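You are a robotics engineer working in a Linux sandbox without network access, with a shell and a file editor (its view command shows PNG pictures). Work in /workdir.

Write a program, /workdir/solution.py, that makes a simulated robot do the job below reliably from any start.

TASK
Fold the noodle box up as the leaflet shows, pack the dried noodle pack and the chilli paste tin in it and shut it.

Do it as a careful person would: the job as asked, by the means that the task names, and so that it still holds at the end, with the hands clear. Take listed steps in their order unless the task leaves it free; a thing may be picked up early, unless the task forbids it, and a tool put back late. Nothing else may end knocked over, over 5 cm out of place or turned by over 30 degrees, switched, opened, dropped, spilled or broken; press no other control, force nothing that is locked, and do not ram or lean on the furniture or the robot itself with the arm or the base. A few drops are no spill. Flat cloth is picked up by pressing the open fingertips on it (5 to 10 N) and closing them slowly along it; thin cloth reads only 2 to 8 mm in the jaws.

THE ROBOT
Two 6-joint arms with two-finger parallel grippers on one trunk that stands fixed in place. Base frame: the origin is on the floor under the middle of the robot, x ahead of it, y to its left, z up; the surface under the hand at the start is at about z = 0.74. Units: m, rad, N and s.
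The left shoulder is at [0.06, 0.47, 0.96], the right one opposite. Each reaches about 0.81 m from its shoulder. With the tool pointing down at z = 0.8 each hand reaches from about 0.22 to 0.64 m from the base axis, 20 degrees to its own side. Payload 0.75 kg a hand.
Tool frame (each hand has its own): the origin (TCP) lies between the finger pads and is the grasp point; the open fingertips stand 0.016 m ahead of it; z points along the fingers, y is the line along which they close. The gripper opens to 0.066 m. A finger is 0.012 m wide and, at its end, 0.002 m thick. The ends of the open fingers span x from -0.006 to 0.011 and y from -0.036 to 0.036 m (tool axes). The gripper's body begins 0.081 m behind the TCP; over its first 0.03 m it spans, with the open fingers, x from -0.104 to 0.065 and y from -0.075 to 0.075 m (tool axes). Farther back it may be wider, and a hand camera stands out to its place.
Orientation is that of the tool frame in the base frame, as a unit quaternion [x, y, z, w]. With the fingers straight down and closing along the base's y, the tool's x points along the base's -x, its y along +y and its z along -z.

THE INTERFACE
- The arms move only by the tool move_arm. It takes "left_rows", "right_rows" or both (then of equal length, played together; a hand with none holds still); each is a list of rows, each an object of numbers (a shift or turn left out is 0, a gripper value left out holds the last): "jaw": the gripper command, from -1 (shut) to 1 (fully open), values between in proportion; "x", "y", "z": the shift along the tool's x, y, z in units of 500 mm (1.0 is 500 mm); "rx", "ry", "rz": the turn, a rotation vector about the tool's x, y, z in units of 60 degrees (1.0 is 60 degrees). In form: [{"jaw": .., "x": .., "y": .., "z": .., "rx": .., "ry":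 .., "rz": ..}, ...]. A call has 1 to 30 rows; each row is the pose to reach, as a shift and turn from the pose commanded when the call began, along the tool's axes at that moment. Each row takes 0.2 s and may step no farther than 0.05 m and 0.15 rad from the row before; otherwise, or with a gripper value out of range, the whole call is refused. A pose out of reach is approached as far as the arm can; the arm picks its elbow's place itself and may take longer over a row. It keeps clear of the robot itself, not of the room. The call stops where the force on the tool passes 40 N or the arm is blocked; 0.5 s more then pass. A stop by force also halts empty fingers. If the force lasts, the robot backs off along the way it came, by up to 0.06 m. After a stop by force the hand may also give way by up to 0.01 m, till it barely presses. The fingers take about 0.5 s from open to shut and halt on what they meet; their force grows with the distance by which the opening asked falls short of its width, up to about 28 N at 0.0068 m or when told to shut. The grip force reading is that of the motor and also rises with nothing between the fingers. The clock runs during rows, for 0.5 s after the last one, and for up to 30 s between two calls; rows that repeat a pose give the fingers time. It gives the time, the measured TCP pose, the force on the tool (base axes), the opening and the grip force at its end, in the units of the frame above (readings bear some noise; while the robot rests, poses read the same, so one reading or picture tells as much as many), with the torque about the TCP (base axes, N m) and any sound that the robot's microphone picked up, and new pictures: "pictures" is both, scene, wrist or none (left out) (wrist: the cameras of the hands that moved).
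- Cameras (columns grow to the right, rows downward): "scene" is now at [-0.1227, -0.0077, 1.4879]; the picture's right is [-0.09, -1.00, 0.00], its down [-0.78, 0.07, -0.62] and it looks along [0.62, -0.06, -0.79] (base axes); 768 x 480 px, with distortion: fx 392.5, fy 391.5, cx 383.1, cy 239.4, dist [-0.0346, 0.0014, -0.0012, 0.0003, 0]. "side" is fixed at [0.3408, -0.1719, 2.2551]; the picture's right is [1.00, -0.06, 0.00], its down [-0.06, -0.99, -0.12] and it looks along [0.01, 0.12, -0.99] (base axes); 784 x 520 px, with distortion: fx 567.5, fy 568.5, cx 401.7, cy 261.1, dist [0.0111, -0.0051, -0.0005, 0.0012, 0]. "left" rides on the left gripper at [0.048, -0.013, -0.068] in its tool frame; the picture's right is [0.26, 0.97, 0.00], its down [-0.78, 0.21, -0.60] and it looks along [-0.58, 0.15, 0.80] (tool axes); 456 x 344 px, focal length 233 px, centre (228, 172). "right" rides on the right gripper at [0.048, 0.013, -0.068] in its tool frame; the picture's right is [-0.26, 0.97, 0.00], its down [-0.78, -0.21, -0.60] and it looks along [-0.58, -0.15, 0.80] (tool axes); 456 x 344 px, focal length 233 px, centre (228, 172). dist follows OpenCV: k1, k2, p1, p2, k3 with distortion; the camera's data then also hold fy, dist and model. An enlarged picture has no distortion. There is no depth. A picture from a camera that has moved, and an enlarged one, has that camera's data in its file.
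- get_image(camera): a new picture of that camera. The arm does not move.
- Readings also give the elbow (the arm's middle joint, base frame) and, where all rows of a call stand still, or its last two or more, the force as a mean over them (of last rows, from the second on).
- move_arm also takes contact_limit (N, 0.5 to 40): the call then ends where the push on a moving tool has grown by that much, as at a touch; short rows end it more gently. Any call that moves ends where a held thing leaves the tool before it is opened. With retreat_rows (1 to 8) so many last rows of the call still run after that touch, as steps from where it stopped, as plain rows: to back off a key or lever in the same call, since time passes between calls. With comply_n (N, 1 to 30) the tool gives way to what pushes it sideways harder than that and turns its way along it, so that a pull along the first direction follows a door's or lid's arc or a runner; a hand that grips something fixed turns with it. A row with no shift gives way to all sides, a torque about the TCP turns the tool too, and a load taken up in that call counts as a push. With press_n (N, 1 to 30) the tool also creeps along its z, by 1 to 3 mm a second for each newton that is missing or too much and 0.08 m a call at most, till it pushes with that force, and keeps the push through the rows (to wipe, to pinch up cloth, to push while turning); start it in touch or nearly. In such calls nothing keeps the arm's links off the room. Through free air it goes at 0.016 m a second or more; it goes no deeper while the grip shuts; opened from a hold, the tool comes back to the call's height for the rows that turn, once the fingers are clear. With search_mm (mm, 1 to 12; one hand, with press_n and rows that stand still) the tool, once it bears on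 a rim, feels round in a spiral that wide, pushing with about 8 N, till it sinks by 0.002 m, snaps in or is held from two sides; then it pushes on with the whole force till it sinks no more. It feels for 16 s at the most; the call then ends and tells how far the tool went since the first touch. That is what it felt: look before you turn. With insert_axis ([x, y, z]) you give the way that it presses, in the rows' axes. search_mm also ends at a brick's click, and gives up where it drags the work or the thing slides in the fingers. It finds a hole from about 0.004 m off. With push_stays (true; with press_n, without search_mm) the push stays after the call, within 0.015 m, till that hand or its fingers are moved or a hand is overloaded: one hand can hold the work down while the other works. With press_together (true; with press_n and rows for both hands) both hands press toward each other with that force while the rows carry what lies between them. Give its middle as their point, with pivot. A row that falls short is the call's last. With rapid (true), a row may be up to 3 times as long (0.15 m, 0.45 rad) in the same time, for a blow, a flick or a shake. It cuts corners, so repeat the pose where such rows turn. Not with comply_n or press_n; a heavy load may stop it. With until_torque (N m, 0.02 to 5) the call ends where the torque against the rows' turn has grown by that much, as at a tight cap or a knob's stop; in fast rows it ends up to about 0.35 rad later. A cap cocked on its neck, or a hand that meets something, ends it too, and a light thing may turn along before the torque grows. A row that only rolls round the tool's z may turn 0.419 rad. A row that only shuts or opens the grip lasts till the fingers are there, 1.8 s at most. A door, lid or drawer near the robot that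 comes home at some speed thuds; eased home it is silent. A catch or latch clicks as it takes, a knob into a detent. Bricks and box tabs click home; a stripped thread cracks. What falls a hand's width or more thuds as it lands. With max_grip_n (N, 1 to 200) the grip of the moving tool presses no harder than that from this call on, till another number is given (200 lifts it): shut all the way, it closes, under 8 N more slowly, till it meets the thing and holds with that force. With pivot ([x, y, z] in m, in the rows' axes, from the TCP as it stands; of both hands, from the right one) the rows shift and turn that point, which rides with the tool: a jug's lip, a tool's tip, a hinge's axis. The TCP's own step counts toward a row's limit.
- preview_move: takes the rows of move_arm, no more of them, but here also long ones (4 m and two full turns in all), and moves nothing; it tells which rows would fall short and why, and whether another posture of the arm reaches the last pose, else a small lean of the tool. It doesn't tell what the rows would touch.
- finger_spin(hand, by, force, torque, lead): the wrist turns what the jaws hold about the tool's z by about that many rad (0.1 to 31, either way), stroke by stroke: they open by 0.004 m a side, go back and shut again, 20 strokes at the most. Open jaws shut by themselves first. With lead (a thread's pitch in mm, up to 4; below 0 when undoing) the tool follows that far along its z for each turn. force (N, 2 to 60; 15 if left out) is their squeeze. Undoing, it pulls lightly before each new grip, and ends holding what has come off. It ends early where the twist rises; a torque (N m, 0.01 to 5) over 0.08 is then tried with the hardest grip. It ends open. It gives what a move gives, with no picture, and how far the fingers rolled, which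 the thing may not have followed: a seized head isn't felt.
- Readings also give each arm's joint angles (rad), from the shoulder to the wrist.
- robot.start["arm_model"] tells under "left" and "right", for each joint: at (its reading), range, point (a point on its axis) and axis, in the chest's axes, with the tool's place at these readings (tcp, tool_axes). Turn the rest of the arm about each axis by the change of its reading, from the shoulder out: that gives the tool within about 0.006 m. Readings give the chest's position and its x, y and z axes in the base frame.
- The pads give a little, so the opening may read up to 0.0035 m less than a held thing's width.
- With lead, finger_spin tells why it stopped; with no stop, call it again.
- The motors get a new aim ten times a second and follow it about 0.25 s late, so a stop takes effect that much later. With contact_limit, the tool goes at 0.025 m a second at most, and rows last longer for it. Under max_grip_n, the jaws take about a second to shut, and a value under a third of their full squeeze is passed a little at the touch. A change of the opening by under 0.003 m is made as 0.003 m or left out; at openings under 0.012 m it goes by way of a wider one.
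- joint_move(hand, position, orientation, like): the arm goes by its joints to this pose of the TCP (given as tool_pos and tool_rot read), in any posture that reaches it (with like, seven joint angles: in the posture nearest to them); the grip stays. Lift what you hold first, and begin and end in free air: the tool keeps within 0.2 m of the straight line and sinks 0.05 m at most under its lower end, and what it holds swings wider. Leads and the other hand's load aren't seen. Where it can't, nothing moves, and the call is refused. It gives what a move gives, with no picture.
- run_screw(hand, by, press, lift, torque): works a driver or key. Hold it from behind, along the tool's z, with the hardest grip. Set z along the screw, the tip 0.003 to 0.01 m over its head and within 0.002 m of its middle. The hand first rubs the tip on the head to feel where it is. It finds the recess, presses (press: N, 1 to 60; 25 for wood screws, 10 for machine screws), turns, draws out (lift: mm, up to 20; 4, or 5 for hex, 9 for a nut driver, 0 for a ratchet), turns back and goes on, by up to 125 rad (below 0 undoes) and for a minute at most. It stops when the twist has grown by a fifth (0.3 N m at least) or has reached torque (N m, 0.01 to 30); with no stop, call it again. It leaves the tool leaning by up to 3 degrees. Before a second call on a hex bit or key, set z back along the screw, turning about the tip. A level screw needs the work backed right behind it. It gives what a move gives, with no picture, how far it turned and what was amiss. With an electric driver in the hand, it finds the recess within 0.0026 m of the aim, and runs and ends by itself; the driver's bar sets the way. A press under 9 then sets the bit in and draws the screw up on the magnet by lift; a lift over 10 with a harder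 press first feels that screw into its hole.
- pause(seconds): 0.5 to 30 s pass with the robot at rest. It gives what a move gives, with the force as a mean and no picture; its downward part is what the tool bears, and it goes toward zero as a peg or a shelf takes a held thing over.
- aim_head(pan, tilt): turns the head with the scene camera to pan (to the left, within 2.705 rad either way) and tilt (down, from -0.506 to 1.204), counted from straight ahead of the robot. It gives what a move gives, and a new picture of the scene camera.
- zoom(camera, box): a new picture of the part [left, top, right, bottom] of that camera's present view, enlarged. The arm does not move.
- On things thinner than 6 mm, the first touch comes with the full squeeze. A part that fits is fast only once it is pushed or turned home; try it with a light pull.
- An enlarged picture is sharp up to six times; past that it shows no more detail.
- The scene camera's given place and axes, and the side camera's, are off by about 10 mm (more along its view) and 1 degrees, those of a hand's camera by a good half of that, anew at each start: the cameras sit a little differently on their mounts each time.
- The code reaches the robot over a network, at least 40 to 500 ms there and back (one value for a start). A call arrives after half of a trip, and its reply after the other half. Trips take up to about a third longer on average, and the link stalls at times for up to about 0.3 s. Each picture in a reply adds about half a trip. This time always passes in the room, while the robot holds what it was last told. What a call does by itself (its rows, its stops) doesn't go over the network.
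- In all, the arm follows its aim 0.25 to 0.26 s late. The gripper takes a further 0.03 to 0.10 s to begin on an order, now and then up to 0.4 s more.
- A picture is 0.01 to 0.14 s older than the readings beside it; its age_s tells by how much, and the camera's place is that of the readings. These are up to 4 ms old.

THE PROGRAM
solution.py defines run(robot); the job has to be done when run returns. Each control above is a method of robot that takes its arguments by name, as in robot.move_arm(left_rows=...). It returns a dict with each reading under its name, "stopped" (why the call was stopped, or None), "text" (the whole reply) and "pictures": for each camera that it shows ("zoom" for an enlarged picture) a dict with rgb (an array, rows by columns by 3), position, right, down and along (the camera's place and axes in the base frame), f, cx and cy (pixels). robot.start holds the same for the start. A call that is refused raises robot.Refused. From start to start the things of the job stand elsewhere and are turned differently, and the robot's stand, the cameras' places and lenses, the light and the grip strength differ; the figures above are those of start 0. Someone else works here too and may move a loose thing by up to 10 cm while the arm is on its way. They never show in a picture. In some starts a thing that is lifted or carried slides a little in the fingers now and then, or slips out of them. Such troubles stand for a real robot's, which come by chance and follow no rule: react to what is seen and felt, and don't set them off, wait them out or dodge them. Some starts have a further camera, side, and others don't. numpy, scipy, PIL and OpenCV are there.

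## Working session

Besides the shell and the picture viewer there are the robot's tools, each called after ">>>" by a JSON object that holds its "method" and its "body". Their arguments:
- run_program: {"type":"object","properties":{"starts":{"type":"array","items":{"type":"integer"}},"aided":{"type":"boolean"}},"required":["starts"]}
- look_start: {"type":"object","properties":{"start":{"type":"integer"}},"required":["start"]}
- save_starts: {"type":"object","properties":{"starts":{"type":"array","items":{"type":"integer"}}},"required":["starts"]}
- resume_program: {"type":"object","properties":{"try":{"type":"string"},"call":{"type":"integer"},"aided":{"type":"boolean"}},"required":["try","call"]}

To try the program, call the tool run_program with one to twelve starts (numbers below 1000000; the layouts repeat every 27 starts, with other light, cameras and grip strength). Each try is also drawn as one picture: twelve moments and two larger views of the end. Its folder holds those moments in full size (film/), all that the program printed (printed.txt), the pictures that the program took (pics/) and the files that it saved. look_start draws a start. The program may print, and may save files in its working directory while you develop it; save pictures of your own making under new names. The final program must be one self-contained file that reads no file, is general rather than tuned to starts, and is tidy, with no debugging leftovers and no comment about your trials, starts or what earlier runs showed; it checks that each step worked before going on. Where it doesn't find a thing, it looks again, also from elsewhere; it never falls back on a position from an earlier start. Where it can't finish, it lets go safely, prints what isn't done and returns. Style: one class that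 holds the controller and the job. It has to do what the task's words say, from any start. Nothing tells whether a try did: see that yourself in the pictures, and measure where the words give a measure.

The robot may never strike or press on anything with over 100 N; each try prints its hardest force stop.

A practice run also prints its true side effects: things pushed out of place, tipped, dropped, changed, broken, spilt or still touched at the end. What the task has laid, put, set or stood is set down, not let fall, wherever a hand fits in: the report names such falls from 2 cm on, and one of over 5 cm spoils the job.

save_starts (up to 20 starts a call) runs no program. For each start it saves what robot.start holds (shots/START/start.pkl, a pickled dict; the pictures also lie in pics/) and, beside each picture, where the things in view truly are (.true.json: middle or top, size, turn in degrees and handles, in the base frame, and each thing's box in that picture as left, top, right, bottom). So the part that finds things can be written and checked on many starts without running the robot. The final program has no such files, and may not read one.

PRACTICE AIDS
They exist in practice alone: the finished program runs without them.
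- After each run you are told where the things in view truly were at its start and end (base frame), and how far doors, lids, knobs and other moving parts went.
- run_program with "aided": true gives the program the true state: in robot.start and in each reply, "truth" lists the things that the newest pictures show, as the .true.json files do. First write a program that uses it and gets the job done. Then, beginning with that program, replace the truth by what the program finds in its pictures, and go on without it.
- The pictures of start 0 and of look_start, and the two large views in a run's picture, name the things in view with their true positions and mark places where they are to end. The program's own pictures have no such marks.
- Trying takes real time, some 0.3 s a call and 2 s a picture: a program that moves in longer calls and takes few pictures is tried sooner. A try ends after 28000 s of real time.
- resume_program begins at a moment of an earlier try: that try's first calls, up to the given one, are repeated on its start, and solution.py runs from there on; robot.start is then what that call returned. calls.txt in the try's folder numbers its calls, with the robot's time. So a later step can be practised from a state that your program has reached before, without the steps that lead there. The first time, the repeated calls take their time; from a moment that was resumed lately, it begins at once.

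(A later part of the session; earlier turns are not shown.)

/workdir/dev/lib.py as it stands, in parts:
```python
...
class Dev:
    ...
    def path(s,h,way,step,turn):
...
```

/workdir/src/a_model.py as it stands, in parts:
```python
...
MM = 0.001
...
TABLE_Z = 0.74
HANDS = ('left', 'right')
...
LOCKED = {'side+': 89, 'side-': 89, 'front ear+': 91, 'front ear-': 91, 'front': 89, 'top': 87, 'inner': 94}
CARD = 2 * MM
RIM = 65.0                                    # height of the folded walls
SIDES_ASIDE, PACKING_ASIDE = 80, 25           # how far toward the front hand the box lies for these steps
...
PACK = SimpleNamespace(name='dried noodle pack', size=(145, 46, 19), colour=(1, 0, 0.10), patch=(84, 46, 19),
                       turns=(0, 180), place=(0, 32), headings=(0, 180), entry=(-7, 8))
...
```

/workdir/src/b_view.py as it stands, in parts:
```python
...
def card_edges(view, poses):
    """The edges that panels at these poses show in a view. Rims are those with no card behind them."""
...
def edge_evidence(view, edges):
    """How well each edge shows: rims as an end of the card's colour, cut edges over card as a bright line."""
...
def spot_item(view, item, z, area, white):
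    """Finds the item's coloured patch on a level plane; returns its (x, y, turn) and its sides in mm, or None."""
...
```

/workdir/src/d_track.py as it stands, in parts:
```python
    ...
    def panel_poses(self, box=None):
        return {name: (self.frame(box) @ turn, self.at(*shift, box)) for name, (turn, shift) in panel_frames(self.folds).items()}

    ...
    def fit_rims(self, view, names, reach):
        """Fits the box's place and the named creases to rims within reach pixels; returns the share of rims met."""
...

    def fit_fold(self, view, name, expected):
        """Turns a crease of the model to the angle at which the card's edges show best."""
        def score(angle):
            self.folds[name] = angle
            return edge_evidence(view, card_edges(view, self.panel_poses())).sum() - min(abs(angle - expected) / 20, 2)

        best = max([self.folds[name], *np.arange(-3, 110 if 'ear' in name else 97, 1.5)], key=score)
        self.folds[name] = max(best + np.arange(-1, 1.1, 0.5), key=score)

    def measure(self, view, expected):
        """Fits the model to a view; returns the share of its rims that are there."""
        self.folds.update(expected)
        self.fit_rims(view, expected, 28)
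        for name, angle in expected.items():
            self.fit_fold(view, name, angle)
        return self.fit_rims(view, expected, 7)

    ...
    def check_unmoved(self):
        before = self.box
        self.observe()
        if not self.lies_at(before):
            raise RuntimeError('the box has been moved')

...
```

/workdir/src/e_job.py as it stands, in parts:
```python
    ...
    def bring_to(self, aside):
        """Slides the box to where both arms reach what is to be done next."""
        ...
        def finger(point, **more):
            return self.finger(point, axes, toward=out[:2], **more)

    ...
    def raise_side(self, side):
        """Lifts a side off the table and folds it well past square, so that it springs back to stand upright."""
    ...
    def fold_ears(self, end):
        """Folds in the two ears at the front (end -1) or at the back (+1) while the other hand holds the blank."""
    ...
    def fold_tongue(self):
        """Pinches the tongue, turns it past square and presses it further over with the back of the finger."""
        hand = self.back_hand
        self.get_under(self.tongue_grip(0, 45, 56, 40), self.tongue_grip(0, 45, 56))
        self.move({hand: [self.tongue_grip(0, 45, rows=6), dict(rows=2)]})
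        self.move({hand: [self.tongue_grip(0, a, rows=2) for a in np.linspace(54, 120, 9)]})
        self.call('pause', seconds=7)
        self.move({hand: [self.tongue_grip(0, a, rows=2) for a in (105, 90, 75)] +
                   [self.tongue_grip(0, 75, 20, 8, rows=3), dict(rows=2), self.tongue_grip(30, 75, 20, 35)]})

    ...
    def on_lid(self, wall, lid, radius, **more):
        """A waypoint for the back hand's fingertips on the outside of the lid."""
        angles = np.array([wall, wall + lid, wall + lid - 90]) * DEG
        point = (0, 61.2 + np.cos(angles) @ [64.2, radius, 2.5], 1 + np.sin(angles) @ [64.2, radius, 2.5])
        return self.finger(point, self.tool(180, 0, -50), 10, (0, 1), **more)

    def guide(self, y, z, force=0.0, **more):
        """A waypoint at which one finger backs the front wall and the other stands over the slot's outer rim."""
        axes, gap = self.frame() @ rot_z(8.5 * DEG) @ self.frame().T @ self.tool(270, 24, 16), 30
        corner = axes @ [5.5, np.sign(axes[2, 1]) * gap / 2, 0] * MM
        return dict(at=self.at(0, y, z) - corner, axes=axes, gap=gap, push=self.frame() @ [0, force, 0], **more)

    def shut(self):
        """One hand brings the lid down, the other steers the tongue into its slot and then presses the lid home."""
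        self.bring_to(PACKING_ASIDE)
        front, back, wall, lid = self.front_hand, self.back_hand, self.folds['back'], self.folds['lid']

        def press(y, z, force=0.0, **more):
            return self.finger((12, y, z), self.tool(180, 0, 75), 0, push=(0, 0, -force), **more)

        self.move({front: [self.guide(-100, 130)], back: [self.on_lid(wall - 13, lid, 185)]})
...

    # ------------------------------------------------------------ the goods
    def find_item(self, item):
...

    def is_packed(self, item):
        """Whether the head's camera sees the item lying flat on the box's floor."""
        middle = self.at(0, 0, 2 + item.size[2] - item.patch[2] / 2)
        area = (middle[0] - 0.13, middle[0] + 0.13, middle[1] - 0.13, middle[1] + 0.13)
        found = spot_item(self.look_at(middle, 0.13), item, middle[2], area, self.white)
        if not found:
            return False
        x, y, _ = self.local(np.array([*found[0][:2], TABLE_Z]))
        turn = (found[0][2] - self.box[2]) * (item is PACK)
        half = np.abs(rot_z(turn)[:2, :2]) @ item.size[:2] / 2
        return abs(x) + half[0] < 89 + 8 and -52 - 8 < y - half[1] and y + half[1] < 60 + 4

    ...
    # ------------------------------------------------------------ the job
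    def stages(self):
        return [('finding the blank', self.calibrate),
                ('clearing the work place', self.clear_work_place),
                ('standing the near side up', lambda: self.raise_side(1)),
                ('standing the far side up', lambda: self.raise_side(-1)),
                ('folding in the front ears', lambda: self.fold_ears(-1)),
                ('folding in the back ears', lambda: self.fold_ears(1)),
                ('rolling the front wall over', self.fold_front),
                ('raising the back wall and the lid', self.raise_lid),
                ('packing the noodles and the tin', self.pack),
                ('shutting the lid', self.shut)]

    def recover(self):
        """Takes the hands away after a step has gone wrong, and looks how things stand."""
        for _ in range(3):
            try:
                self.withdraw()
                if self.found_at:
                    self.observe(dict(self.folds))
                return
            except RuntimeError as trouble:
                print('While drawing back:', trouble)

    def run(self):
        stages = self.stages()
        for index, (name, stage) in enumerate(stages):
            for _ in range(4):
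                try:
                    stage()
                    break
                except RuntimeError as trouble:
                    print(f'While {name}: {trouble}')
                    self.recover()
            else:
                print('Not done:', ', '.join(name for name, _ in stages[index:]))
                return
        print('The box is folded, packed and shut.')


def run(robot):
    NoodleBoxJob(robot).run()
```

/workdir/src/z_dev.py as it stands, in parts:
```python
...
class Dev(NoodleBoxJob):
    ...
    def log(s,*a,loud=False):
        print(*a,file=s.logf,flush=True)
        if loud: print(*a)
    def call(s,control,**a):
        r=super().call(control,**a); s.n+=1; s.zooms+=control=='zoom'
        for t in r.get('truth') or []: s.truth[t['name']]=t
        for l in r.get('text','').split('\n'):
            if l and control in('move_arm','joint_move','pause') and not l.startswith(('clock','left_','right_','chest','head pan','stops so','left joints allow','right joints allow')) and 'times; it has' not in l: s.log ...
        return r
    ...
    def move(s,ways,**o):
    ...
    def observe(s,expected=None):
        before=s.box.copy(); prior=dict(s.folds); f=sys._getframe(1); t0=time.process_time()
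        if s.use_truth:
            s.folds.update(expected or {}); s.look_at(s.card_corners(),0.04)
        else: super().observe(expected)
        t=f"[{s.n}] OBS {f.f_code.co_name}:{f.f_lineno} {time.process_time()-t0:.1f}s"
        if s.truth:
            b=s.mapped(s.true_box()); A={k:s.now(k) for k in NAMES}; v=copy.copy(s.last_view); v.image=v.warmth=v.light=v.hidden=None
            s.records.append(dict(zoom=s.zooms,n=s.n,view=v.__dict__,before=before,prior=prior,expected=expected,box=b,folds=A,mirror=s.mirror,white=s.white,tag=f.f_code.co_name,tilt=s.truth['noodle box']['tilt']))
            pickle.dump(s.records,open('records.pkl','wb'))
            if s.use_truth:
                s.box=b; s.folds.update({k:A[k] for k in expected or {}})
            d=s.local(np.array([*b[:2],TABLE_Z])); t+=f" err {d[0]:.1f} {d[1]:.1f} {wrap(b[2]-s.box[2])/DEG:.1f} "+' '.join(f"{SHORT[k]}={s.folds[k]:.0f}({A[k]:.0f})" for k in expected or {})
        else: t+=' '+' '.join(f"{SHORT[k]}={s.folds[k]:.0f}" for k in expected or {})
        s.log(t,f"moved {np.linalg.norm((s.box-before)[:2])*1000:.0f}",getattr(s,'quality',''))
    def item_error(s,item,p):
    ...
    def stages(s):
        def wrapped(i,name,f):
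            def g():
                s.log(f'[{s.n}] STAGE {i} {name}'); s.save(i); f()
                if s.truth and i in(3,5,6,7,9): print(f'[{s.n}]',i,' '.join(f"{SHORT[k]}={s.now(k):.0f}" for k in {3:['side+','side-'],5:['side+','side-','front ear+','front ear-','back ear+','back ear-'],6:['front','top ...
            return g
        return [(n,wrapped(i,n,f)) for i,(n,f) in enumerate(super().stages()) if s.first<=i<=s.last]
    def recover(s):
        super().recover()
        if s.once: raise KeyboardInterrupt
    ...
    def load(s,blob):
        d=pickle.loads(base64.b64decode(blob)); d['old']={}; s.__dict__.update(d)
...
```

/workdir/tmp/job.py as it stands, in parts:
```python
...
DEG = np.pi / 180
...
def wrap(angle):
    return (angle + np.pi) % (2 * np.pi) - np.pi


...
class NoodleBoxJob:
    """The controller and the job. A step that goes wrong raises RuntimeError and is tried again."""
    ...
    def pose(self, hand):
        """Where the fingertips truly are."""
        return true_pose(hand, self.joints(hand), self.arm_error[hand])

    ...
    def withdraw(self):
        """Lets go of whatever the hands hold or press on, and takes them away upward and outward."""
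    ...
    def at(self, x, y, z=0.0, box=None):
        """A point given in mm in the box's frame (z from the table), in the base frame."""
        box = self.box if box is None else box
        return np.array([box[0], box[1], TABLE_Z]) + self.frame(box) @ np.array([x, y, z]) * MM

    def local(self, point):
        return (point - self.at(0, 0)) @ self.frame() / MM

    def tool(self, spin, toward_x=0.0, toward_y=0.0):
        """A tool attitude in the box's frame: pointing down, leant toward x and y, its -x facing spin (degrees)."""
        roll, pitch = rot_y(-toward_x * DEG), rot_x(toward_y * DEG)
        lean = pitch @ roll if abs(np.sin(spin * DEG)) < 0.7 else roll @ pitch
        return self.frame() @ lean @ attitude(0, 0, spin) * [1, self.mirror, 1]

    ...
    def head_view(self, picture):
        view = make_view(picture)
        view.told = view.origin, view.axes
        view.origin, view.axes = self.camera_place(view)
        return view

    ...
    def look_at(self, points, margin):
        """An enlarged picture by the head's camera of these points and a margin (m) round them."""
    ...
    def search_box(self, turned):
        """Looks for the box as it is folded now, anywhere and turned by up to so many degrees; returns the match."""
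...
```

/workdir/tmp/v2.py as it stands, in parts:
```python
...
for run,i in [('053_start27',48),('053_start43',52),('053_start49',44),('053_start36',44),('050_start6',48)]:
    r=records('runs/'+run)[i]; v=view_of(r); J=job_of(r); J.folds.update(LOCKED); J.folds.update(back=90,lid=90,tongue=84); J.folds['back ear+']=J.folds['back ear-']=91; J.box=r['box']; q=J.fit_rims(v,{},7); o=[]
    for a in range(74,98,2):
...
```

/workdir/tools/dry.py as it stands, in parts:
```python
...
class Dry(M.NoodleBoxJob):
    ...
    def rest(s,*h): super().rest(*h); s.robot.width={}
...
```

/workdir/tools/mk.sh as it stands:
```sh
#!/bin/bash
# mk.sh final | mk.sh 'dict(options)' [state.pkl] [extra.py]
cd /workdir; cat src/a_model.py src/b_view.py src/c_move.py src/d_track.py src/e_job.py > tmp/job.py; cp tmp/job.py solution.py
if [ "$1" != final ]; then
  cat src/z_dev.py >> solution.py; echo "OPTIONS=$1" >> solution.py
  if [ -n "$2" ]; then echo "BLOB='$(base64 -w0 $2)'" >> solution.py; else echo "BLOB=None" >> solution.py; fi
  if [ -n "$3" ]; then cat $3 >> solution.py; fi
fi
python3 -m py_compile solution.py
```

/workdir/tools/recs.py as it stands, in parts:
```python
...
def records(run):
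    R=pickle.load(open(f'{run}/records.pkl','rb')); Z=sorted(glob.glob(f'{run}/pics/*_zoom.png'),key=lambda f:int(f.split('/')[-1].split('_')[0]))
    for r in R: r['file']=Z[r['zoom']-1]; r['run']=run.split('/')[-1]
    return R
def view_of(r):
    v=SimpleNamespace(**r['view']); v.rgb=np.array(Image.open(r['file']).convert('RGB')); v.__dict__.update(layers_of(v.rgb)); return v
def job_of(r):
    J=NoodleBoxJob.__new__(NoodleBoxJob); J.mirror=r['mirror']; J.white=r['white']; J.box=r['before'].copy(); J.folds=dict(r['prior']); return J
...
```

```bash
cd /workdir; tools/mk.sh 'dict(use_truth=False)'; cat > tools/stest.py <<'E'
import sys,glob,json,pickle,time; sys.path.insert(0,'/workdir/tmp')
from job import *
np.set_printoptions(precision=1,suppress=True,linewidth=200)
from multiprocessing import Pool
class R: pass
def one(n):
    r=R(); r.start=pickle.load(open(f'/workdir/shots/{n}/start.pkl','rb')); J=NoodleBoxJob(r)
    J.scene=J.head_view(r.start['pictures']['scene']); t=time.time(); m=J.search_box(180)
    T={t['name']:t for f in glob.glob(f'/workdir/shots/{n}/pics/*.true.json') for t in json.load(open(f))['things']}['noodle box']
    return f"{n}: m{m:.2f} {((J.box[:2]-T['centre'][:2])*1000).round(0)} {wrap(J.box[2]-T['yaw']*DEG)/DEG:.0f} {time.time()-t:.1f}s"
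print(' | '.join(Pool(2).map(one,range(27))))
E
python3 tools/stest.py; cat tools/recs.py; cat tmp/v.py
```

```text
0: m0.81 [  6. -15.] 1 0.4s | 1: m0.89 [-2. 20.] 0 0.4s | 2: m0.88 [ 12. -15.] 1 0.3s | 3: m0.79 [  1. -17.] 2 0.3s | 4: m0.82 [-11.  -8.] -2 0.5s | 5: m0.85 [9. 3.] 0 0.4s | 6: m0.89 [ 0. 25.] 2 0.5s | 7: m0.86 [ 0. 12.] 3 0.4s | 8: m0.93 [ 9. 18.] -1 0.4s | 9: m0.91 [-10.  21.] 0 0.4s | 10: m0.88 [-2. -3.] -1 0.3s | 11: m0.82 [0. 0.] -1 0.3s | 12: m0.90 [ 1. 13.] 1 0.3s | 13: m0.84 [31.  0.] 0 0.4s | 14: m0.72 [-2. -1.] -2 0.4s | 15: m0.93 [22.  3.] 1 0.4s | 16: m0.85 [ 1. 14.] -3 0.4s | 17: m0.78 [-15.  14.] 0 0.4s | 18: m0.87 [-22.  -7.] 2 0.4s | 19: m0.88 [14.  3.] -1 0.3s | 20: m0.89 [-3. 10.] -2 0.3s | 21: m0.89 [2. 5.] 1 0.3s | 22: m0.77 [ 0. 15.] 0 0.3s | 23: m0.88 [-12.  21.] 1 0.3s | 24: m0.85 [2. 6.] -1 0.4s | 25: m0.81 [-16.   5.] -1 0.4s | 26: m0.89 [11.  7.] -1 0.4s
import sys,glob,pickle,json; sys.path.insert(0,'/workdir/tmp')
from job import *
from PIL import Image
def records(run):
    R=pickle.load(open(f'{run}/records.pkl','rb')); Z=sorted(glob.glob(f'{run}/pics/*_zoom.png'),key=lambda f:int(f.split('/')[-1].split('_')[0]))
    for r in R: r['file']=Z[r['zoom']-1]; r['run']=run.split('/')[-1]
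    return R
def view_of(r):
    v=SimpleNamespace(**r['view']); v.rgb=np.array(Image.open(r['file']).convert('RGB')); v.__dict__.update(layers_of(v.rgb)); return v
def job_of(r):
    J=NoodleBoxJob.__new__(NoodleBoxJob); J.mirror=r['mirror']; J.white=r['white']; J.box=r['before'].copy(); J.folds=dict(r['prior']); return J
def draw(r,box=None,folds=None,im=None,col=(0,255,0)):
    v=view_of(r); J=job_of(r); J.box=r['box'] if box is None else box; F=panel_frames(folds or r['folds'])
    if im is None: im=(255*(v.rgb[...,::-1]/255.)**0.8).astype(np.uint8).copy()
    for n in PANELS:
        for a,b in zip(PANELS[n][3],PANELS[n][3][1:]+PANELS[n][3][:1]):
            for s in np.linspace(0,1,int(np.hypot(*np.subtract(a,b))/9)+2):
                p=project(v,J.at(*(F[n][0]@[*(np.array(a)*(1-s)+np.array(b)*s),1]+F[n][1]))); cv2.circle(im,tuple(np.int32(p+.5)),0,col,-1)
    return im
def sheet(ims,cols,W=512):
    ims=[cv2.resize(i,(W,W*5//8),interpolation=cv2.INTER_AREA) for i in ims]
    while len(ims)%cols: ims.append(ims[0]*0)
    cv2.imwrite('/workdir/tmp/sheet.jpg',np.vstack([np.hstack(ims[i:i+cols]) for i in range(0,len(ims),cols)]),[1,90])
import sys; sys.path.insert(0,'tools')
from recs import *
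O={(o['run'],o['i']):o for o in pickle.load(open('tmp/tt.pkl','rb'))}; ims=[]
def show(run,i):
    r=records('runs/'+run)[i]; o=O[run,i]; v=view_of(r); J=job_of(r); J.box=o['box']; J.folds=o['folds']
    e=card_edges(v,J.panel_poses()); im=(255*(v.rgb[...,::-1]/255.)**0.8).astype(np.uint8).copy(); ev=edge_evidence(v,e)
    for p,a,b,x in zip(e.pixels,e.rim,e.ridge,ev):
        if a or b: cv2.circle(im,tuple(np.int32(p+.5)),1,((0,255,0) if x>0 else (0,0,255)) if a else ((255,255,0) if x>0 else (255,0,255)),-1)
    print(run,i,{k:(round(o['folds'][k]),round(r['folds'][k],1)) for k in ('back','lid','tongue','front')}); ims.append(im)
for a in eval(sys.argv[1]): show(*a)
sheet(ims,2,768)
```

```bash
cd /workdir; for n in 27 43; do echo == $n; grep -n "STAGE 9" -A40 runs/053_start$n/log.txt | cut -c1-190 | head -32; done; tail -5 runs/053_start36/log.txt | cut -c1-190;  tail -5 runs/053_start49/log.txt | cut -c1-190
```

```text
== 27
304:[382] STAGE 9 shutting the lid
305-[383] shut:1119 r -11 -108 119.5 e 1 -1 -3 g30 l 0 271 131.5 e 0 0 -2 g10 |box 0 0 0.0  F 6 10
306-[384] OBS check_unmoved:727 0.0s err 0.0 0.0 0.0  moved 0 
307-[385] shut:1121 r -17 -78 47.5 e -5 -8 -3 g30 l -1 205 90.3 e -1 2 -2 g9 |box 1 -14 -0.9 tilt 14 B+=85 BW=45 F 7 14
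308-[387] shut:1122 l -2 -13 93.2 e -2 5 -6 g10 |box -3 1 0.6 B-=90 B+=90 BW=90 LID=72 TG=75 F 10 8
309-[388] OBS shut:1125 0.0s err 0.0 0.0 0.0 BW=90(90) LID=72(72) moved 3 
310-[389] shut:1126 r -12 -66 58.2 e 0 -1 -2 g30 l 1 -15 93.4 e -2 4 -6 g10 |box -0 1 0.6 TG=91 F 8 13
311-[390] shut:1128 l -1 -21 72.4 e -1 4 -3 g9 |box -0 3 0.9 LID=89 TG=83 F 10 10
312-[391] shut:1129 r 12 -131 108.8 e 0 -1 -1 g0 |box -0 3 0.9  F 5 9
313-[392] OBS shut:1131 0.0s err 0.0 0.0 0.0 LID=89(89) moved 3 
314-[393] shut:1133 r 17 -39 68.7 e 5 -1 -1 g0 |box 0 0 0.0 WT=91 IW=90 TG=82 F 3 17
315-[394] shut:1135 l 0 267 210.4 e 0 -0 -1 g10 |box 0 0 0.3  F 9 17
316-[395] shut:1136 r 12 -130 108.9 e 0 -0 -1 g0 |box 0 0 0.3  F 8 9
317-[396] rest:523 l 70 440 261.5 e 1 0 2 g10 r 94 -400 260.2 e -0 -1 0 g0 |box 0 0 0.3  F 7 5
318-[398] OBS shut:1140 0.0s err 0.0 0.0 0.0 BW=90(90) LID=90(90) moved 0 
== 43
378:[456] STAGE 9 shutting the lid
379-[457] shut:1119 l -9 -108 122.7 e 3 -1 0 g30 r -1 275 130.8 e -1 2 -1 g10 |box 0 0 0.0  F 11 6
380-[458] OBS check_unmoved:727 0.0s err 0.0 0.0 0.0  moved 0 
381-[459] shut:1121 l -10 -71 48.6 e 2 -1 -2 g30 r -0 207 88.9 e -0 3 -2 g10 |box 0 0 0.0  F 12 6
382-[461] shut:1122 r -2 -12 94.6 e -2 6 -5 g10 |box 0 -1 0.3 B-=90 B+=90 BW=90 LID=71 TG=71 F 8 10
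383-[462] OBS shut:1125 0.0s err 0.0 0.0 0.0 BW=90(90) LID=71(71) moved 1 
384-[463] shut:1126 l -11 -66 59.4 e 1 -1 -1 g30 r -2 -12 94.9 e -2 5 -5 g10 |box -1 1 -0.3 TG=86 F 13 8
385-[464] shut:1128 r -2 -21 74.1 e -2 4 -2 g10 |box -0 2 -0.6 B-=92 B+=92 LID=88 TG=83 F 10 11
386-[465] shut:1129 l 11 -131 110.5 e -1 -1 1 g0 |box -0 2 -0.6 B-=95 B+=95 F 8 8
387-[466] OBS shut:1131 0.0s err 0.0 0.0 0.0 LID=88(88) moved 2 
388-[467] shut:1133 l 15 -39 68.4 e 3 -1 -2 g0 |box 0 0 0.0 WT=88 IW=93 LID=90 F 19 6
389-[468] shut:1135 r 0 270 208.6 e 0 2 -3 g10 |box -1 -0 0.0 B-=91 B+=91 F 18 8
390-[469] shut:1136 l 12 -130 108.1 e 0 -0 -2 g0 |box -1 -0 0.0  F 9 8
391-[470] rest:523 l 88 -389 258.7 e 2 1 -1 g0 r 71 451 259.6 e 0 1 -0 g10 |box -1 -0 0.0  F 4 6
392-[472] OBS shut:1140 0.0s err 0.0 0.0 0.0 BW=90(90) LID=90(90) moved 1 
[406] shut:1133 l 16 -39 68.5 e 4 -1 -1 g0 |box 0 0 0.0 WT=87 IW=94 LID=89 F 16 6
[407] shut:1135 r 0 268 210.3 e 0 -0 -1 g10 |box 0 0 0.0  F 15 8
[408] shut:1136 l 12 -130 108.9 e 0 -0 -1 g0 |box 0 0 0.0 B-=91 F 10 8
[409] rest:523 l 84 -402 259.2 e -1 -1 -1 g0 r 69 440 261.3 e 1 0 1 g10 |box 0 0 0.0  F 5 6
[411] OBS shut:1140 0.0s err 0.0 0.0 0.0 BW=90(90) LID=90(90) moved 0 
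[368] shut:1133 r 16 -38 68.7 e 4 0 -1 g0 |box 0 0 -0.0 WT=88 IW=94 LID=89 F 7 17
[369] shut:1135 l -0 266 207.7 e -0 -1 -3 g9 |box 0 0 -0.0 S+=89 B-=94 B+=94 F 8 17
[370] shut:1136 r 14 -130 108.0 e 2 -0 -2 g0 |box 0 0 -0.0 B-=92 B+=92 F 8 8
[371] rest:523 l 60 435 260.1 e 0 1 0 g9 r 97 -405 258.2 e 0 -1 -2 g0 |box 0 0 -0.0  F 6 4
[373] OBS shut:1140 0.0s err 0.0 0.0 0.0 BW=90(90) LID=90(90) moved 0 
```

```bash
cd /workdir; cat > tmp/t1.py <<'E'
import sys; sys.path.insert(0,'tools')
from recs import *
for run in (27,36,43,49):
  for i,r in enumerate(records(f'runs/053_start{run}')):
    if r['tag']=='shut':
        J=job_of(r); v=view_of(r); J.folds.update(LOCKED); J.folds.update({'back':90,'back ear+':91,'back ear-':91}); e=r['expected']['lid']
        q=J.measure(v,{'lid':e}); d=J.local(np.array([*r['box'][:2],TABLE_Z])); L=J.folds['lid']
        sc=[]
        for a in range(66,95,4):
            J.folds['lid']=a; qq=J.fit_rims(v,{},7); sc.append(f"{edge_evidence(v,card_edges(v,J.panel_poses())).sum():.0f}/{qq:.2f}")
        print(run,i,'q%.2f'%q,d[:2].round(1),'lid %.0f (%.0f)'%(L,r['folds']['lid']),*sc)
E
python3 tmp/t1.py
```

```text
27 46 q0.97 [0.1 0.6] lid 73 (72) 53/0.84 79/0.89 55/0.98 54/0.95 50/0.92 49/0.86 42/0.85 53/0.86
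27 47 q0.96 [0.1 0.7] lid 90 (89) 51/0.87 64/0.88 67/0.90 64/0.89 61/0.91 65/0.91 71/0.95 70/0.95
27 48 q0.97 [0.2 0.4] lid 90 (90) 53/0.86 68/0.86 63/0.87 66/0.86 61/0.87 66/0.89 77/0.97 80/0.97
36 42 q0.98 [0.5 0.9] lid 72 (72) 55/0.82 85/0.89 51/0.95 55/0.94 52/0.89 49/0.84 41/0.83 51/0.85
36 43 q0.93 [0.6 0.1] lid 89 (88) 54/0.82 54/0.86 71/0.88 65/0.86 61/0.87 68/0.87 68/0.94 60/0.90
36 44 q0.95 [0.5 0. ] lid 90 (90) 59/0.83 60/0.85 71/0.86 68/0.84 62/0.85 68/0.88 77/0.95 73/0.94
43 50 q0.91 [ 0.7 -0.3] lid 72 (71) 55/0.75 73/0.88 40/0.85 42/0.88 37/0.77 37/0.77 36/0.78 41/0.77
43 51 q0.90 [0.7 0.2] lid 89 (88) 38/0.80 54/0.82 56/0.86 50/0.83 48/0.84 57/0.84 57/0.90 47/0.85
43 52 q0.91 [-0.2 -0.3] lid 90 (90) 40/0.80 53/0.81 48/0.82 51/0.79 47/0.82 54/0.84 66/0.91 58/0.94
49 42 q0.88 [-0.7  1.5] lid 73 (72) 47/0.76 66/0.82 45/0.88 38/0.85 39/0.81 38/0.77 29/0.77 33/0.78
49 43 q0.87 [0.2 0.1] lid 89 (88) 47/0.78 61/0.79 67/0.83 60/0.78 60/0.80 68/0.82 64/0.85 55/0.82
49 44 q0.91 [-0.1  0.1] lid 90 (90) 41/0.79 55/0.80 51/0.81 55/0.80 51/0.81 60/0.84 69/0.91 62/0.91
```

```bash
cd /workdir; python3 - <<'E'
import re
p='src/e_job.py'; s=open(p).read()
a=s.index('    def shut(self):'); b=s.index('    # ------------------------------------------------------------ the goods')
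s=s[:a]+'''    def tuck_tongue(self):
        """One hand brings the lid down while the other steers the tongue into its slot; returns whether it went in."""
        front, back, wall, lid = self.front_hand, self.back_hand, self.folds['back'], self.folds['lid']
        self.move({front: [self.guide(-100, 130)], back: [self.on_lid(wall - 13, lid, 185)]})
        self.check_unmoved()
        self.move({front: [self.guide(-80, 58), self.guide(-63, 58, rows=4)]})
        self.move({back: [self.on_lid(wall - 13, lid, np.interp(wall + lid, (75, 100), (105, 65)))]})
        self.move({back: [self.on_lid(min(a - lid, 90), max(a - 90, lid), np.interp(a, (45, 75, 100, 160), (100, 88, 60, 82)),
                                      push=(0, 0, np.interp(a, (110, 160), (0, -2))), rows=3)
                          for a in np.linspace(wall + lid, 160, 11)]})
        self.folds.update(UPRIGHT_BACK)
        self.observe({'lid': 70})
        self.move({front: [self.guide(-80, 58, rows=2), self.guide(-80, 73, rows=2), self.guide(-70, 73, rows=2),
                           self.guide(-58, 68, 0.8, rows=5), dict(rows=2)], back: [dict(rows=4)]})
        self.move({back: [self.on_lid(90, a, 83, push=(0, 0, -3), rows=3) for a in (75, 79, 83, 87)]})
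        self.move({front: [self.guide(-90, 68, rows=4), self.guide(-130, 110)]})
        return self.local(self.pose(back)[0])[2] < RIM + 15

    def press_lid(self):
        """Presses the lid home over its tongue, and takes first the back hand and then the front hand away."""
        def press(y, z, force=0.0, **more):
            return self.finger((12, y, z), self.tool(180, 0, 75), 0, push=(0, 0, -force), **more)

        self.move({self.front_hand: [press(-130, 110)]})
        self.observe({'lid': 88})
        self.move({self.front_hand: [press(-38, 95), press(-38, 78, rows=3), press(-38, 70, 8, rows=5), dict(rows=3)]})
        self.leave_lid()
        self.move({self.front_hand: [press(-38, 74, rows=3), press(-42, 90, rows=3), press(-130, 110)]})

    def leave_lid(self):
        tip, axes = self.pose(self.back_hand)
        if self.local(tip)[2] < 150:
            self.move({self.back_hand: [dict(at=tip - 0.04 * axes[:, 2], push=[0, 0, 0], rows=4), self.on_lid(45, 0, 230)]})

    def is_shut(self):
        """Looks at the lid with no hand on it: it either hides the noodles or has sprung open."""
        if self.is_packed(PACK):
            self.observe({'back': 55, 'lid': 50} if self.folds['back'] > 80 else None)
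            return False
        self.folds.update(UPRIGHT_BACK)
        self.observe({'lid': 89})
        return self.folds['lid'] > 84

    def shut(self):
        """Tucks the tongue in, presses the lid home and sees that it stays so."""
        if self.is_shut():
            return
        self.bring_to(PACKING_ASIDE)
        if self.folds['back'] > 80 or self.tuck_tongue():
            self.folds.update(tongue=84)
            self.press_lid()
        self.leave_lid()
        self.rest(*HANDS)
        self.call('pause', seconds=8)
        if not self.is_shut():
            raise RuntimeError('the lid does not stay shut')

'''+s[b:]
a=s.index('    def stages(self):'); b=s.index('def run(robot):')
s=s[:a]+'''    def stages(self):
        """The steps in order: what each is called, what it does and which creases it moves."""
        return [('finding the blank', self.calibrate, ()),
                ('clearing the work place', self.clear_work_place, ()),
                ('standing the near side up', lambda: self.raise_side(1), ('side+',)),
                ('standing the far side up', lambda: self.raise_side(-1), ('side+', 'side-')),
                ('folding in the front ears', lambda: self.fold_ears(-1), ('front ear+', 'front ear-')),
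                ('folding in the back ears', lambda: self.fold_ears(1), ('back ear+', 'back ear-')),
                ('rolling the front wall over', self.fold_front, ('front', 'top', 'inner')),
                ('raising the back wall and the lid', self.raise_lid, ('back', 'lid', 'tongue')),
                ('packing the noodles and the tin', self.pack, ('back', 'lid')),
                ('shutting the lid', self.shut, ())]

    def recover(self, creases):
        """Takes the hands away after a step has gone wrong, and looks how things stand."""
        for _ in range(3):
            try:
                self.withdraw()
                if self.found_at:
                    self.observe({name: self.folds[name] for name in creases})
                return
            except RuntimeError as trouble:
                print('While drawing back:', trouble)

    def run(self):
        stages = self.stages()
        for index, (name, stage, creases) in enumerate(stages):
            for _ in range(4):
                try:
                    stage()
                    break
                except RuntimeError as trouble:
                    print(f'While {name}: {trouble}')
                    self.recover(creases)
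            else:
                print('Not done:', ', '.join(name for name, *_ in stages[index:]))
                return
        print('The box is folded, packed and shut.')


'''+s[b:]
s=s.replace('"""Pinches the tongue, turns it past square and presses it further over with the back of the finger."""','"""Pinches the tongue and turns it well past square."""')
open(p,'w').write(s)
p='src/a_model.py'; s=open(p).read()
s=s.replace("CARD = 2 * MM\n","UPRIGHT_BACK = {'back': 90, 'back ear+': 91, 'back ear-': 91}\nCARD = 2 * MM\n")
open(p,'w').write(s)
p='src/z_dev.py'; s=open(p).read()
s=s.replace("return [(n,wrapped(i,n,f)) for i,(n,f) in enumerate(super().stages())","return [(n,wrapped(i,n,f),c) for i,(n,f,c) in enumerate(super().stages())")
s=s.replace("""    def recover(s):
        super().recover()""","""    def recover(s,c):
        s.log('RECOVER',sys.exc_info()[1]); super().recover(c)""")
s=s.replace("""        else: super().observe(expected)
""","""        else:
            try: super().observe(expected)
            except RuntimeError: s.log(f"[{s.n}] OBS FAILED {f.f_code.co_name}:{f.f_lineno}",s.quality,expected); raise
""")
s=s.replace("getattr(s,'quality',''))","'q%.2f'%getattr(s,'quality',0))")
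open(p,'w').write(s)
E
tools/mk.sh 'dict(use_truth=False)'; cat tools/dry.py | head -70
```

```text
"""dry.py layout... : plays tmp/job.py on an ideal robot and reports reach and clearance."""
import traceback,sys,pickle,json,glob,importlib.util; sys.path.insert(0,'/workdir/dev')
from geo import *
sp=importlib.util.spec_from_file_location('sol','/workdir/tmp/job.py'); M=importlib.util.module_from_spec(sp); sp.loader.exec_module(M)
FAST='-f' in sys.argv
class Fake:
    class Refused(Exception): pass
    def __init__(s):
        s.P={h:M.NoodleBoxJob.rest_pose(h) for h in HANDS}; s.jaw={h:1 for h in HANDS}; s.n=0; s.width={}; s.start=s.rep(); s.last=''; s.rows=0
    def rep(s):
        r={'stopped':None,'text':'heard: click' if s.n%2 else '','clock':0}
        for h,(t,R) in s.P.items():
            r[h+'_tool_pos']=t-R@TIP; r[h+'_tool_rot']=Rotation.from_matrix(R).as_quat(); r[h+'_contact_force']=np.zeros(3); r[h+'_grip_width']=max((s.jaw[h]+1)*0.033,s.width.get(h,0)); r[h+'_grasp_force']=0
        return r
    def check(s,moving):
        o={}
        for h in moving:
            l=limits(h,*s.P[h])
            if l: o[h]=(0,' '.join(l))
        if FAST: return o
        A={h:arm(h,*s.P[h],s.jaw[h]) for h in HANDS}; g=gap(A['left'],A['right'])
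        if g[0]<0.012: o['arms']=(g[0],f'{g[0]*1000:.0f} {g[1]}/{g[2]}')
        J=s.job; F=J.folds if J.mirror>0 else {k.translate(str.maketrans('+-','-+')):v for k,v in J.folds.items()}
        Bx=[b for b in boxparts(J.box,F)]
        tag=[f.name for f in traceback.extract_stack() if f.filename.endswith('job.py')]
        for h in moving:
            p=plate(A[h]); w=low(A[h])
            if p[0]<0.010: o[h+' plate']=(p[0],f'{p[0]*1000:.0f} {p[1]}')
            if w[0]<0.005: o[h+' table']=(w[0],f'{w[0]*1000:.0f} {w[1]}')
            g=gap(A[h] if 'rest' in tag or s.P[h][0][2]>0.815 else A[h][2:],Bx)
            if g[0]<0.006: o[h+' box']=(g[0],f'{g[0]*1000:.0f} {g[1]}/{g[2]}')
        return o
    def move_arm(s,left_rows=None,right_rows=None,**k):
        s.n+=1; S=dict(s.P); R={'left':left_rows,'right':right_rows}; W={}
        for i in range(len(left_rows or right_rows)):
            s.rows+=1
            for h,rows in R.items():
                if rows:
                    r=rows[i]; t,A=S[h]; B=A@from_vector(np.array([r['rx'],r['ry'],r['rz']])*60*DEG)
                    s.P[h]=(t-A@TIP+A@[r['x'],r['y'],r['z']]*0.5+B@TIP,B); s.jaw[h]=r['jaw']
            for a,b in s.check([h for h in R if R[h]]).items():
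                if a not in W or b[0]<=W[a][0]: W[a]=b
        t='; '.join(f'{a}: {b[1]}' for a,b in W.items())
        if t and t!=s.last: print('!!',s.n,[f'{f.name}:{f.lineno}' for f in traceback.extract_stack() if f.filename.endswith('job.py') and f.name not in('move','play','call','run','<lambda>')][-2:],t)
        s.last=t
        return s.rep()
    def joint_move(s,hand,position,orientation,like=None):
        s.n+=1; R=Rotation.from_quat(orientation).as_matrix(); s.P[hand]=(np.array(position)+R@TIP,R); return s.rep()
    def pause(s,**k): s.n+=1; s.rows+=k['seconds']*5; return s.rep()
M.SAG[:]=0; M.FRICTION[:]=0; M.STIFFNESS[:]=1e9; M.LIFT_LEAD=-1e-6
class Dry(M.NoodleBoxJob):
    def calibrate(s):
        b=s.T['noodle box']; s.box=np.array([*b['centre'][:2],b['yaw']*DEG]); s.mirror=1 if np.cos(s.box[2])<0 else -1; s.front_hand,s.back_hand=HANDS[::s.mirror]; s.found_at=s.box[0]
        s.items={i.name:np.array([*s.T[i.name]['centre'][:2],s.T[i.name]['yaw']*DEG*(i is M.PACK)]) for i in (M.PACK,M.TIN)}; s.packed=set()
    def observe(s,e=None): s.folds.update(e or {})
    def find_item(s,i): return s.items[i.name]
    def spot_close(s,h,i,p): s.robot.width[h]=i.size[1]*MM; return p
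    def is_packed(s,i): return i.name in s.packed
    def pick_up(s,h,i,p,g,rim):
        a,goal=super().pick_up(h,i,p,g,rim); s.items[i.name]=np.array(goal)
        print('   carry',i.name,h,'rim',rim,'lean %.0f'%(np.arccos(-a[2,2])/DEG),np.round(goal,2))
        if rim: s.packed.add(i.name)
        return a,goal
    def rest(s,*h): super().rest(*h); s.robot.width={}
    def fold_side(s,side,f): super().fold_side(side,f); s.folds[M.panel('side',side)]=87
    def roll_front(s): s.folds.update(front=89,top=90,inner=90); super().roll_front()
for n in [a for a in sys.argv[1:] if a[0]!='-']:
    print('== layout',n); R=Fake(); J=R.job=Dry(R); J.T={}
    for f in glob.glob(f'/workdir/shots/{n}/pics/*.true.json'):
        for t in json.load(open(f))['things']: J.T[t['name']]=t
```

```bash
cd /workdir; python3 - <<'E'
p='src/e_job.py'; s=open(p).read()
s=s.replace('''    def is_packed(self, item):
        """Whether the head's camera sees the item lying flat on the box's floor."""
        middle = self.at(0, 0, 2 + item.size[2] - item.patch[2] / 2)
        area = (middle[0] - 0.13, middle[0] + 0.13, middle[1] - 0.13, middle[1] + 0.13)
        found = spot_item(self.look_at(middle, 0.13), item, middle[2], area, self.white)
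        if not found:
''','''    def spot_inside(self, item):
        middle = self.at(0, 0, 2 + item.size[2] - item.patch[2] / 2)
        area = (middle[0] - 0.13, middle[0] + 0.13, middle[1] - 0.13, middle[1] + 0.13)
        return spot_item(self.look_at(middle, 0.13), item, middle[2], area, self.white)

    def is_packed(self, item):
        """Whether the head's camera sees the item lying flat on the box's floor."""
        found = self.spot_inside(item)
        if not found:
''')
s=s.replace("        if self.is_packed(PACK):\n            self.observe({'back': 55","        if self.spot_inside(PACK):\n            self.observe({'back': 55")
open(p,'w').write(s)
p='tools/dry.py'; s=open(p).read()
s=s.replace("    def is_packed(s,i)","    def spot_inside(s,i): return s.folds['back']<80\n    def is_packed(s,i)")
open(p,'w').write(s)
E
tools/mk.sh 'dict(use_truth=False)'; python3 tools/dry.py -f 0 1 2>&1 | tail -20
```

```text
== layout 0
   carry dried noodle pack left rim 65.0 lean 12 [0.41 0.01 0.  ]
   carry chilli paste tin right rim 65.0 lean 4 [ 0.39 -0.05  4.71]
The box is folded, packed and shut.
calls 184 time 638.6
== layout 1
   carry chilli paste tin right rim 0.0 lean 0 [ 0.42 -0.44  0.  ]
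   carry dried noodle pack left rim 65.0 lean 16 [ 0.41 -0.01  6.28]
   carry chilli paste tin right rim 65.0 lean 20 [0.39 0.05 7.85]
The box is folded, packed and shut.
calls 193 time 658.7
```

>>> {"method": "run_program", "body": {"starts": [54,55,56,57,59,61,63,70,71,75,76,79], "aided": true}}

```text
start 54: the program ran to its end; ended at 803 s after 343 calls; force stops 0; side effects: none; picture: runs/059_start54/film.png
truly, at the start (base frame, m): noodle box middle [0.349, 0.09, 0.741], turned 15.0 degrees; dried noodle pack middle [0.297, 0.449, 0.749], turned -4.0 degrees; noodle box inside top [0.348, 0.093, 0.742], turned 15.0 degrees; chilli paste tin middle [0.341, -0.455, 0.748], turned -50.0 degrees; noodle box left front ear middle [0.254, -0.025, 0.741], turned to -0.0 degrees (shut 90.0, open 0.0); noodle box front wall middle [0.373, 0.001, 0.741], turned to -0.0 degrees (shut 90.0, open 0.0); noodle box wall top middle [0.383, -0.032, 0.741], turned to -0.0 degrees (shut 90.0, open 0.0); noodle box left side middle [0.231, 0.058, 0.741], turned to 0.0 degrees (shut 90.0, open 0.0); noodle box inner wall middle [0.392, -0.066, 0.741], turned to -0.0 degrees (shut 90.0, open 0.0); noodle box right back ear middle [0.454, 0.197, 0.741], turned to 0.0 degrees (shut 90.0, open 0.0); noodle box lid middle [0.301, 0.268, 0.741], turned to 0.0 degrees (shut 90.0, open 0.0); noodle box right side middle [0.467, 0.122, 0.741], turned to 0.0 degrees (shut 90.0, open 0.0); noodle box left back ear middle [0.205, 0.129, 0.741], turned to 0.0 degrees (shut 90.0, open 0.0); noodle box back wall middle [0.324, 0.181, 0.741], turned to -0.0 degrees (shut 90.0, open 0.0); noodle box lid tongue middle [0.282, 0.336, 0.741], turned to 0.0 degrees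 (shut 90.0, open 0.0); noodle box right front ear middle [0.489, 0.039, 0.741], turned to -0.0 degrees (shut 90.0, open 0.0)
truly, at the end (base frame, m): noodle box middle [0.405, -0.02, 0.741], turned 1.0 degrees; dried noodle pack middle [0.402, 0.012, 0.751], turned 180.0 degrees; noodle box inside top [0.405, -0.017, 0.742], turned 1.0 degrees; chilli paste tin middle [0.381, -0.046, 0.75], turned 41.0 degrees; noodle box wall top middle [0.406, -0.078, 0.803], turned to 91.5 degrees (shut 90.0, open 0.0); noodle box lid tongue middle [0.406, -0.078, 0.793], turned to 81.4 degrees (shut 90.0, open 0.0); noodle box left front ear middle [0.342, -0.08, 0.772], turned to 89.7 degrees (shut 90.0, open 0.0); noodle box front wall middle [0.406, -0.081, 0.772], turned to 89.3 degrees (shut 90.0, open 0.0); noodle box inner wall middle [0.406, -0.074, 0.772], turned to 89.8 degrees (shut 90.0, open 0.0); noodle box left back ear middle [0.328, 0.038, 0.779], turned to 89.7 degrees (shut 90.0, open 0.0); noodle box right front ear middle [0.47, -0.078, 0.772], turned to 89.7 degrees (shut 90.0, open 0.0)
truly, parts that move: noodle box left front ear turns from 90 (shut) to 0 (open) degrees: -0 at the start, -10.5 to 148.7 on the way, 89.7 at the end; noodle box front wall turns from 90 (shut) to 0 (open) degrees: -0 at the start, -0.1 to 90.4 on the way, 89.3 at the end; noodle box wall top turns from 90 (shut) to 0 (open) degrees: -0 at the start, -0 to 102.1 on the way, 91.5 at the end; noodle box left side turns from 90 (shut) to 0 (open) degrees: 0 at the start, 0 to 146.2 on the way, 89.2 at the end; noodle box inner wall turns from 90 (shut) to 0 (open) degrees: -0 at the start, -0.1 to 104.9 on the way, 89.8 at the end; noodle box right back ear turns from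 90 (shut) to 0 (open) degrees: 0 at the start, -4.9 to 147.5 on the way, 89.7 at the end; noodle box lid turns from 90 (shut) to 0 (open) degrees: 0 at the start, -0.3 to 90.1 on the way, 90.1 at the end; noodle box right side turns from 90 (shut) to 0 (open) degrees: 0 at the start, 0 to 147.4 on the way, 89.2 at the end
cal 26 2.8 vs truth [6.7 3. ] 0.17
[163] 3 S+=87 S-=88
[209] 5 S+=88 S-=88 F+=87 F-=88 B+=83 B-=87
[256] 6 FW=90 WT=86 IW=96
[282] 7 BW=43 LID=1 TG=68
[343] 9 S-=89 S+=89 F-=90 F+=90 B-=90 B+=90 FW=89 WT=92 IW=90 BW=90 LID=90 TG=81
The box is folded, packed and shut.

start 55: the program ran to its end; ended at 919 s after 347 calls; force stops 0; side effects: none; picture: runs/059_start55/film.png
truly, at the start (base frame, m): noodle box middle [0.412, 0.05, 0.741], turned 160.0 degrees; dried noodle pack middle [0.449, 0.437, 0.749], turned -53.0 degrees; noodle box inside top [0.411, 0.047, 0.742], turned 160.0 degrees; chilli paste tin middle [0.337, -0.212, 0.75], turned 42.0 degrees; noodle box back wall middle [0.38, -0.038, 0.741], turned to 0.0 degrees (shut 90.0, open 0.0); noodle box lid middle [0.349, -0.123, 0.741], turned to 0.0 degrees (shut 90.0, open 0.0); noodle box lid tongue middle [0.325, -0.19, 0.741], turned to -0.1 degrees (shut 90.0, open 0.0); noodle box right back ear middle [0.265, 0.023, 0.741], turned to 0.0 degrees (shut 90.0, open 0.0); noodle box left back ear middle [0.507, -0.065, 0.741], turned to 0.0 degrees (shut 90.0, open 0.0); noodle box right side middle [0.297, 0.091, 0.741], turned to -0.0 degrees (shut 90.0, open 0.0); noodle box left side middle [0.526, 0.008, 0.741], turned to 0.0 degrees (shut 90.0, open 0.0); noodle box inner wall middle [0.467, 0.202, 0.741], turned to -0.0 degrees (shut 90.0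, open 0.0); noodle box right front ear middle [0.327, 0.172, 0.741], turned to -0.0 degrees (shut 90.0, open 0.0); noodle box wall top middle [0.455, 0.169, 0.741], turned to -0.0 degrees (shut 90.0, open 0.0); noodle box front wall middle [0.443, 0.136, 0.741], turned to -0.0 degrees (shut 90.0, open 0.0); noodle box left front ear middle [0.555, 0.089, 0.741], turned to 0.0 degrees (shut 90.0, open 0.0)
truly, at the end (base frame, m): noodle box middle [0.412, 0.022, 0.741], turned 179.0 degrees; dried noodle pack middle [0.409, -0.009, 0.751], turned 180.0 degrees; noodle box inside top [0.412, 0.019, 0.742], turned 179.0 degrees; chilli paste tin middle [0.389, 0.045, 0.75], turned -94.0 degrees; noodle box wall top middle [0.412, 0.08, 0.803], turned to 90.4 degrees (shut 90.0, open 0.0); noodle box lid tongue middle [0.412, 0.079, 0.793], turned to 81.7 degrees (shut 90.0, open 0.0); noodle box right front ear middle [0.348, 0.08, 0.772], turned to 91.9 degrees (shut 90.0, open 0.0); noodle box front wall middle [0.413, 0.083, 0.772], turned to 89.1 degrees (shut 90.0, open 0.0); noodle box inner wall middle [0.412, 0.076, 0.772], turned to 90.7 degrees (shut 90.0, open 0.0); noodle box left front ear middle [0.477, 0.08, 0.772], turned to 89.9 degrees (shut 90.0, open 0.0); noodle box right back ear middle [0.335, -0.036, 0.779], turned to 90.0 degrees (shut 90.0, open 0.0)
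truly, parts that move: noodle box back wall turns from 90 (shut) to 0 (open) degrees: 0 at the start, -0.6 to 90.5 on the way, 90.4 at the end; noodle box lid turns from 90 (shut) to 0 (open) degrees: 0 at the start, -0.2 to 89.8 on the way, 89.8 at the end; noodle box lid tongue turns from 90 (shut) to 0 (open) degrees: -0.1 at the start, -0.1 to 114.7 on the way, 81.7 at the end; noodle box right back ear turns from 90 (shut) to 0 (open) degrees: 0 at the start, -0.9 to 143.4 on the way, 90 at the end; noodle box left back ear turns from 90 (shut) to 0 (open) degrees: 0 at the start, -0.3 to 145.1 on the way, 90 at the end; noodle box right side turns from 90 (shut) to 0 (open) degrees: -0 at the start, -0 to 145.6 on the way, 89 at the end; noodle box left side turns from 90 (shut) to 0 (open) degrees: 0 at the start, 0 to 148 on the way, 89.1 at the end; noodle box inner wall turns from 90 (shut) to 0 (open) degrees: -0 at the start, -0.1 to 96.9 on the way, 90.7 at the end
cal 26 2.0 vs truth [-0.8 -1.5] -0.25
[170] 3 S+=87 S-=88
[216] 5 S+=87 S-=89 F+=87 F-=88 B+=84 B-=86
[260] 6 FW=87 WT=88 IW=93
[286] 7 BW=44 LID=1 TG=67
[347] 9 S-=89 S+=89 F-=90 F+=92 B-=90 B+=90 FW=89 WT=90 IW=91 BW=90 LID=90 TG=82
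The box is folded, packed and shut.

start 56: the program ran to its end; ended at 819 s after 349 calls; force stops 0; side effects: none; picture: runs/059_start56/film.png
truly, at the start (base frame, m): noodle box middle [0.383, -0.01, 0.741], turned -25.0 degrees; dried noodle pack middle [0.356, 0.412, 0.749], turned 54.0 degrees; noodle box inside top [0.385, -0.007, 0.742], turned -25.0 degrees; chilli paste tin middle [0.579, -0.218, 0.748], turned 85.0 degrees; noodle box wall top middle [0.33, -0.125, 0.741], turned to -0.0 degrees (shut 90.0, open 0.0); noodle box right front ear middle [0.457, -0.14, 0.741], turned to -0.0 degrees (shut 90.0, open 0.0); noodle box front wall middle [0.344, -0.094, 0.741], turned to -0.0 degrees (shut 90.0, open 0.0); noodle box inner wall middle [0.315, -0.157, 0.741], turned to -0.0 degrees (shut 90.0, open 0.0); noodle box right side middle [0.494, -0.062, 0.741], turned to 0.0 degrees (shut 90.0, open 0.0); noodle box lid tongue middle [0.491, 0.221, 0.741], turned to 0.0 degrees (shut 90.0, open 0.0); noodle box left front ear middle [0.237, -0.037, 0.741], turned to -0.0 degrees (shut 90.0, open 0.0); noodle box lid middle [0.461, 0.157, 0.741], turned to 0.0 degrees (shut 90.0, open 0.0); noodle box right back ear middle [0.532, 0.003, 0.741], turned to 0.0 degrees (shut 90.0, open 0.0); noodle box left side middle [0.273, 0.042, 0.741], turned to 0.0 degrees (shut 90.0, open 0.0); noodle box back wall middle [0.423, 0.075, 0.741], turned to -0.0 degrees (shut 90.0, open 0.0); noodle box left back ear middle [0.298, 0.112, 0.741], turned to 0.0 degrees (shut 90.0, open 0.0)
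truly, at the end (base frame, m): noodle box middle [0.41, -0.021, 0.741], turned 1.0 degrees; dried noodle pack middle [0.406, 0.013, 0.751], turned 180.0 degrees; noodle box inside top [0.41, -0.018, 0.742], turned 1.0 degrees; chilli paste tin middle [0.386, -0.047, 0.75], turned -139.0 degrees; noodle box wall top middle [0.41, -0.079, 0.803], turned to 89.6 degrees (shut 90.0, open 0.0); noodle box lid tongue middle [0.41, -0.079, 0.793], turned to 81.8 degrees (shut 90.0, open 0.0); noodle box left front ear middle [0.346, -0.079, 0.772], turned to 91.9 degrees (shut 90.0, open 0.0); noodle box front wall middle [0.41, -0.082, 0.772], turned to 89.1 degrees (shut 90.0, open 0.0); noodle box inner wall middle [0.41, -0.075, 0.772], turned to 91.6 degrees (shut 90.0, open 0.0); noodle box right front ear middle [0.474, -0.079, 0.772], turned to 90.5 degrees (shut 90.0, open 0.0); noodle box left back ear middle [0.333, 0.037, 0.779], turned to 90.4 degrees (shut 90.0, open 0.0)
truly, parts that move: noodle box wall top turns from 90 (shut) to 0 (open) degrees: -0 at the start, -0 to 101.7 on the way, 89.6 at the end; noodle box right front ear turns from 90 (shut) to 0 (open) degrees: -0 at the start, -13.8 to 148.7 on the way, 90.5 at the end; noodle box front wall turns from 90 (shut) to 0 (open) degrees: -0 at the start, -0.1 to 90.4 on the way, 89.1 at the end; noodle box inner wall turns from 90 (shut) to 0 (open) degrees: -0 at the start, -0.1 to 97.5 on the way, 91.6 at the end; noodle box right side turns from 90 (shut) to 0 (open) degrees: 0 at the start, 0 to 147.8 on the way, 89 at the end; noodle box lid tongue turns from 90 (shut) to 0 (open) degrees: 0 at the start, 0 to 114.7 on the way, 81.8 at the end; noodle box left front ear turns from 90 (shut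) to 0 (open) degrees: -0 at the start, -10.8 to 149.1 on the way, 91.9 at the end; noodle box lid turns from 90 (shut) to 0 (open) degrees: 0 at the start, -0.1 to 89.7 on the way, 89.7 at the end
cal 26 3.1 vs truth [-1.6  2.1] 0.06
[168] 3 S+=87 S-=88
[215] 5 S+=88 S-=89 F+=87 F-=87 B+=86 B-=87
[260] 6 FW=87 WT=88 IW=93
[286] 7 BW=43 LID=2 TG=67
[349] 9 S-=89 S+=89 F-=90 F+=92 B-=91 B+=90 FW=89 WT=90 IW=92 BW=90 LID=90 TG=82
The box is folded, packed and shut.

start 57: the program ran to its end; ended at 986 s after 378 calls; force stops 0; side effects: none; picture: runs/059_start57/film.png
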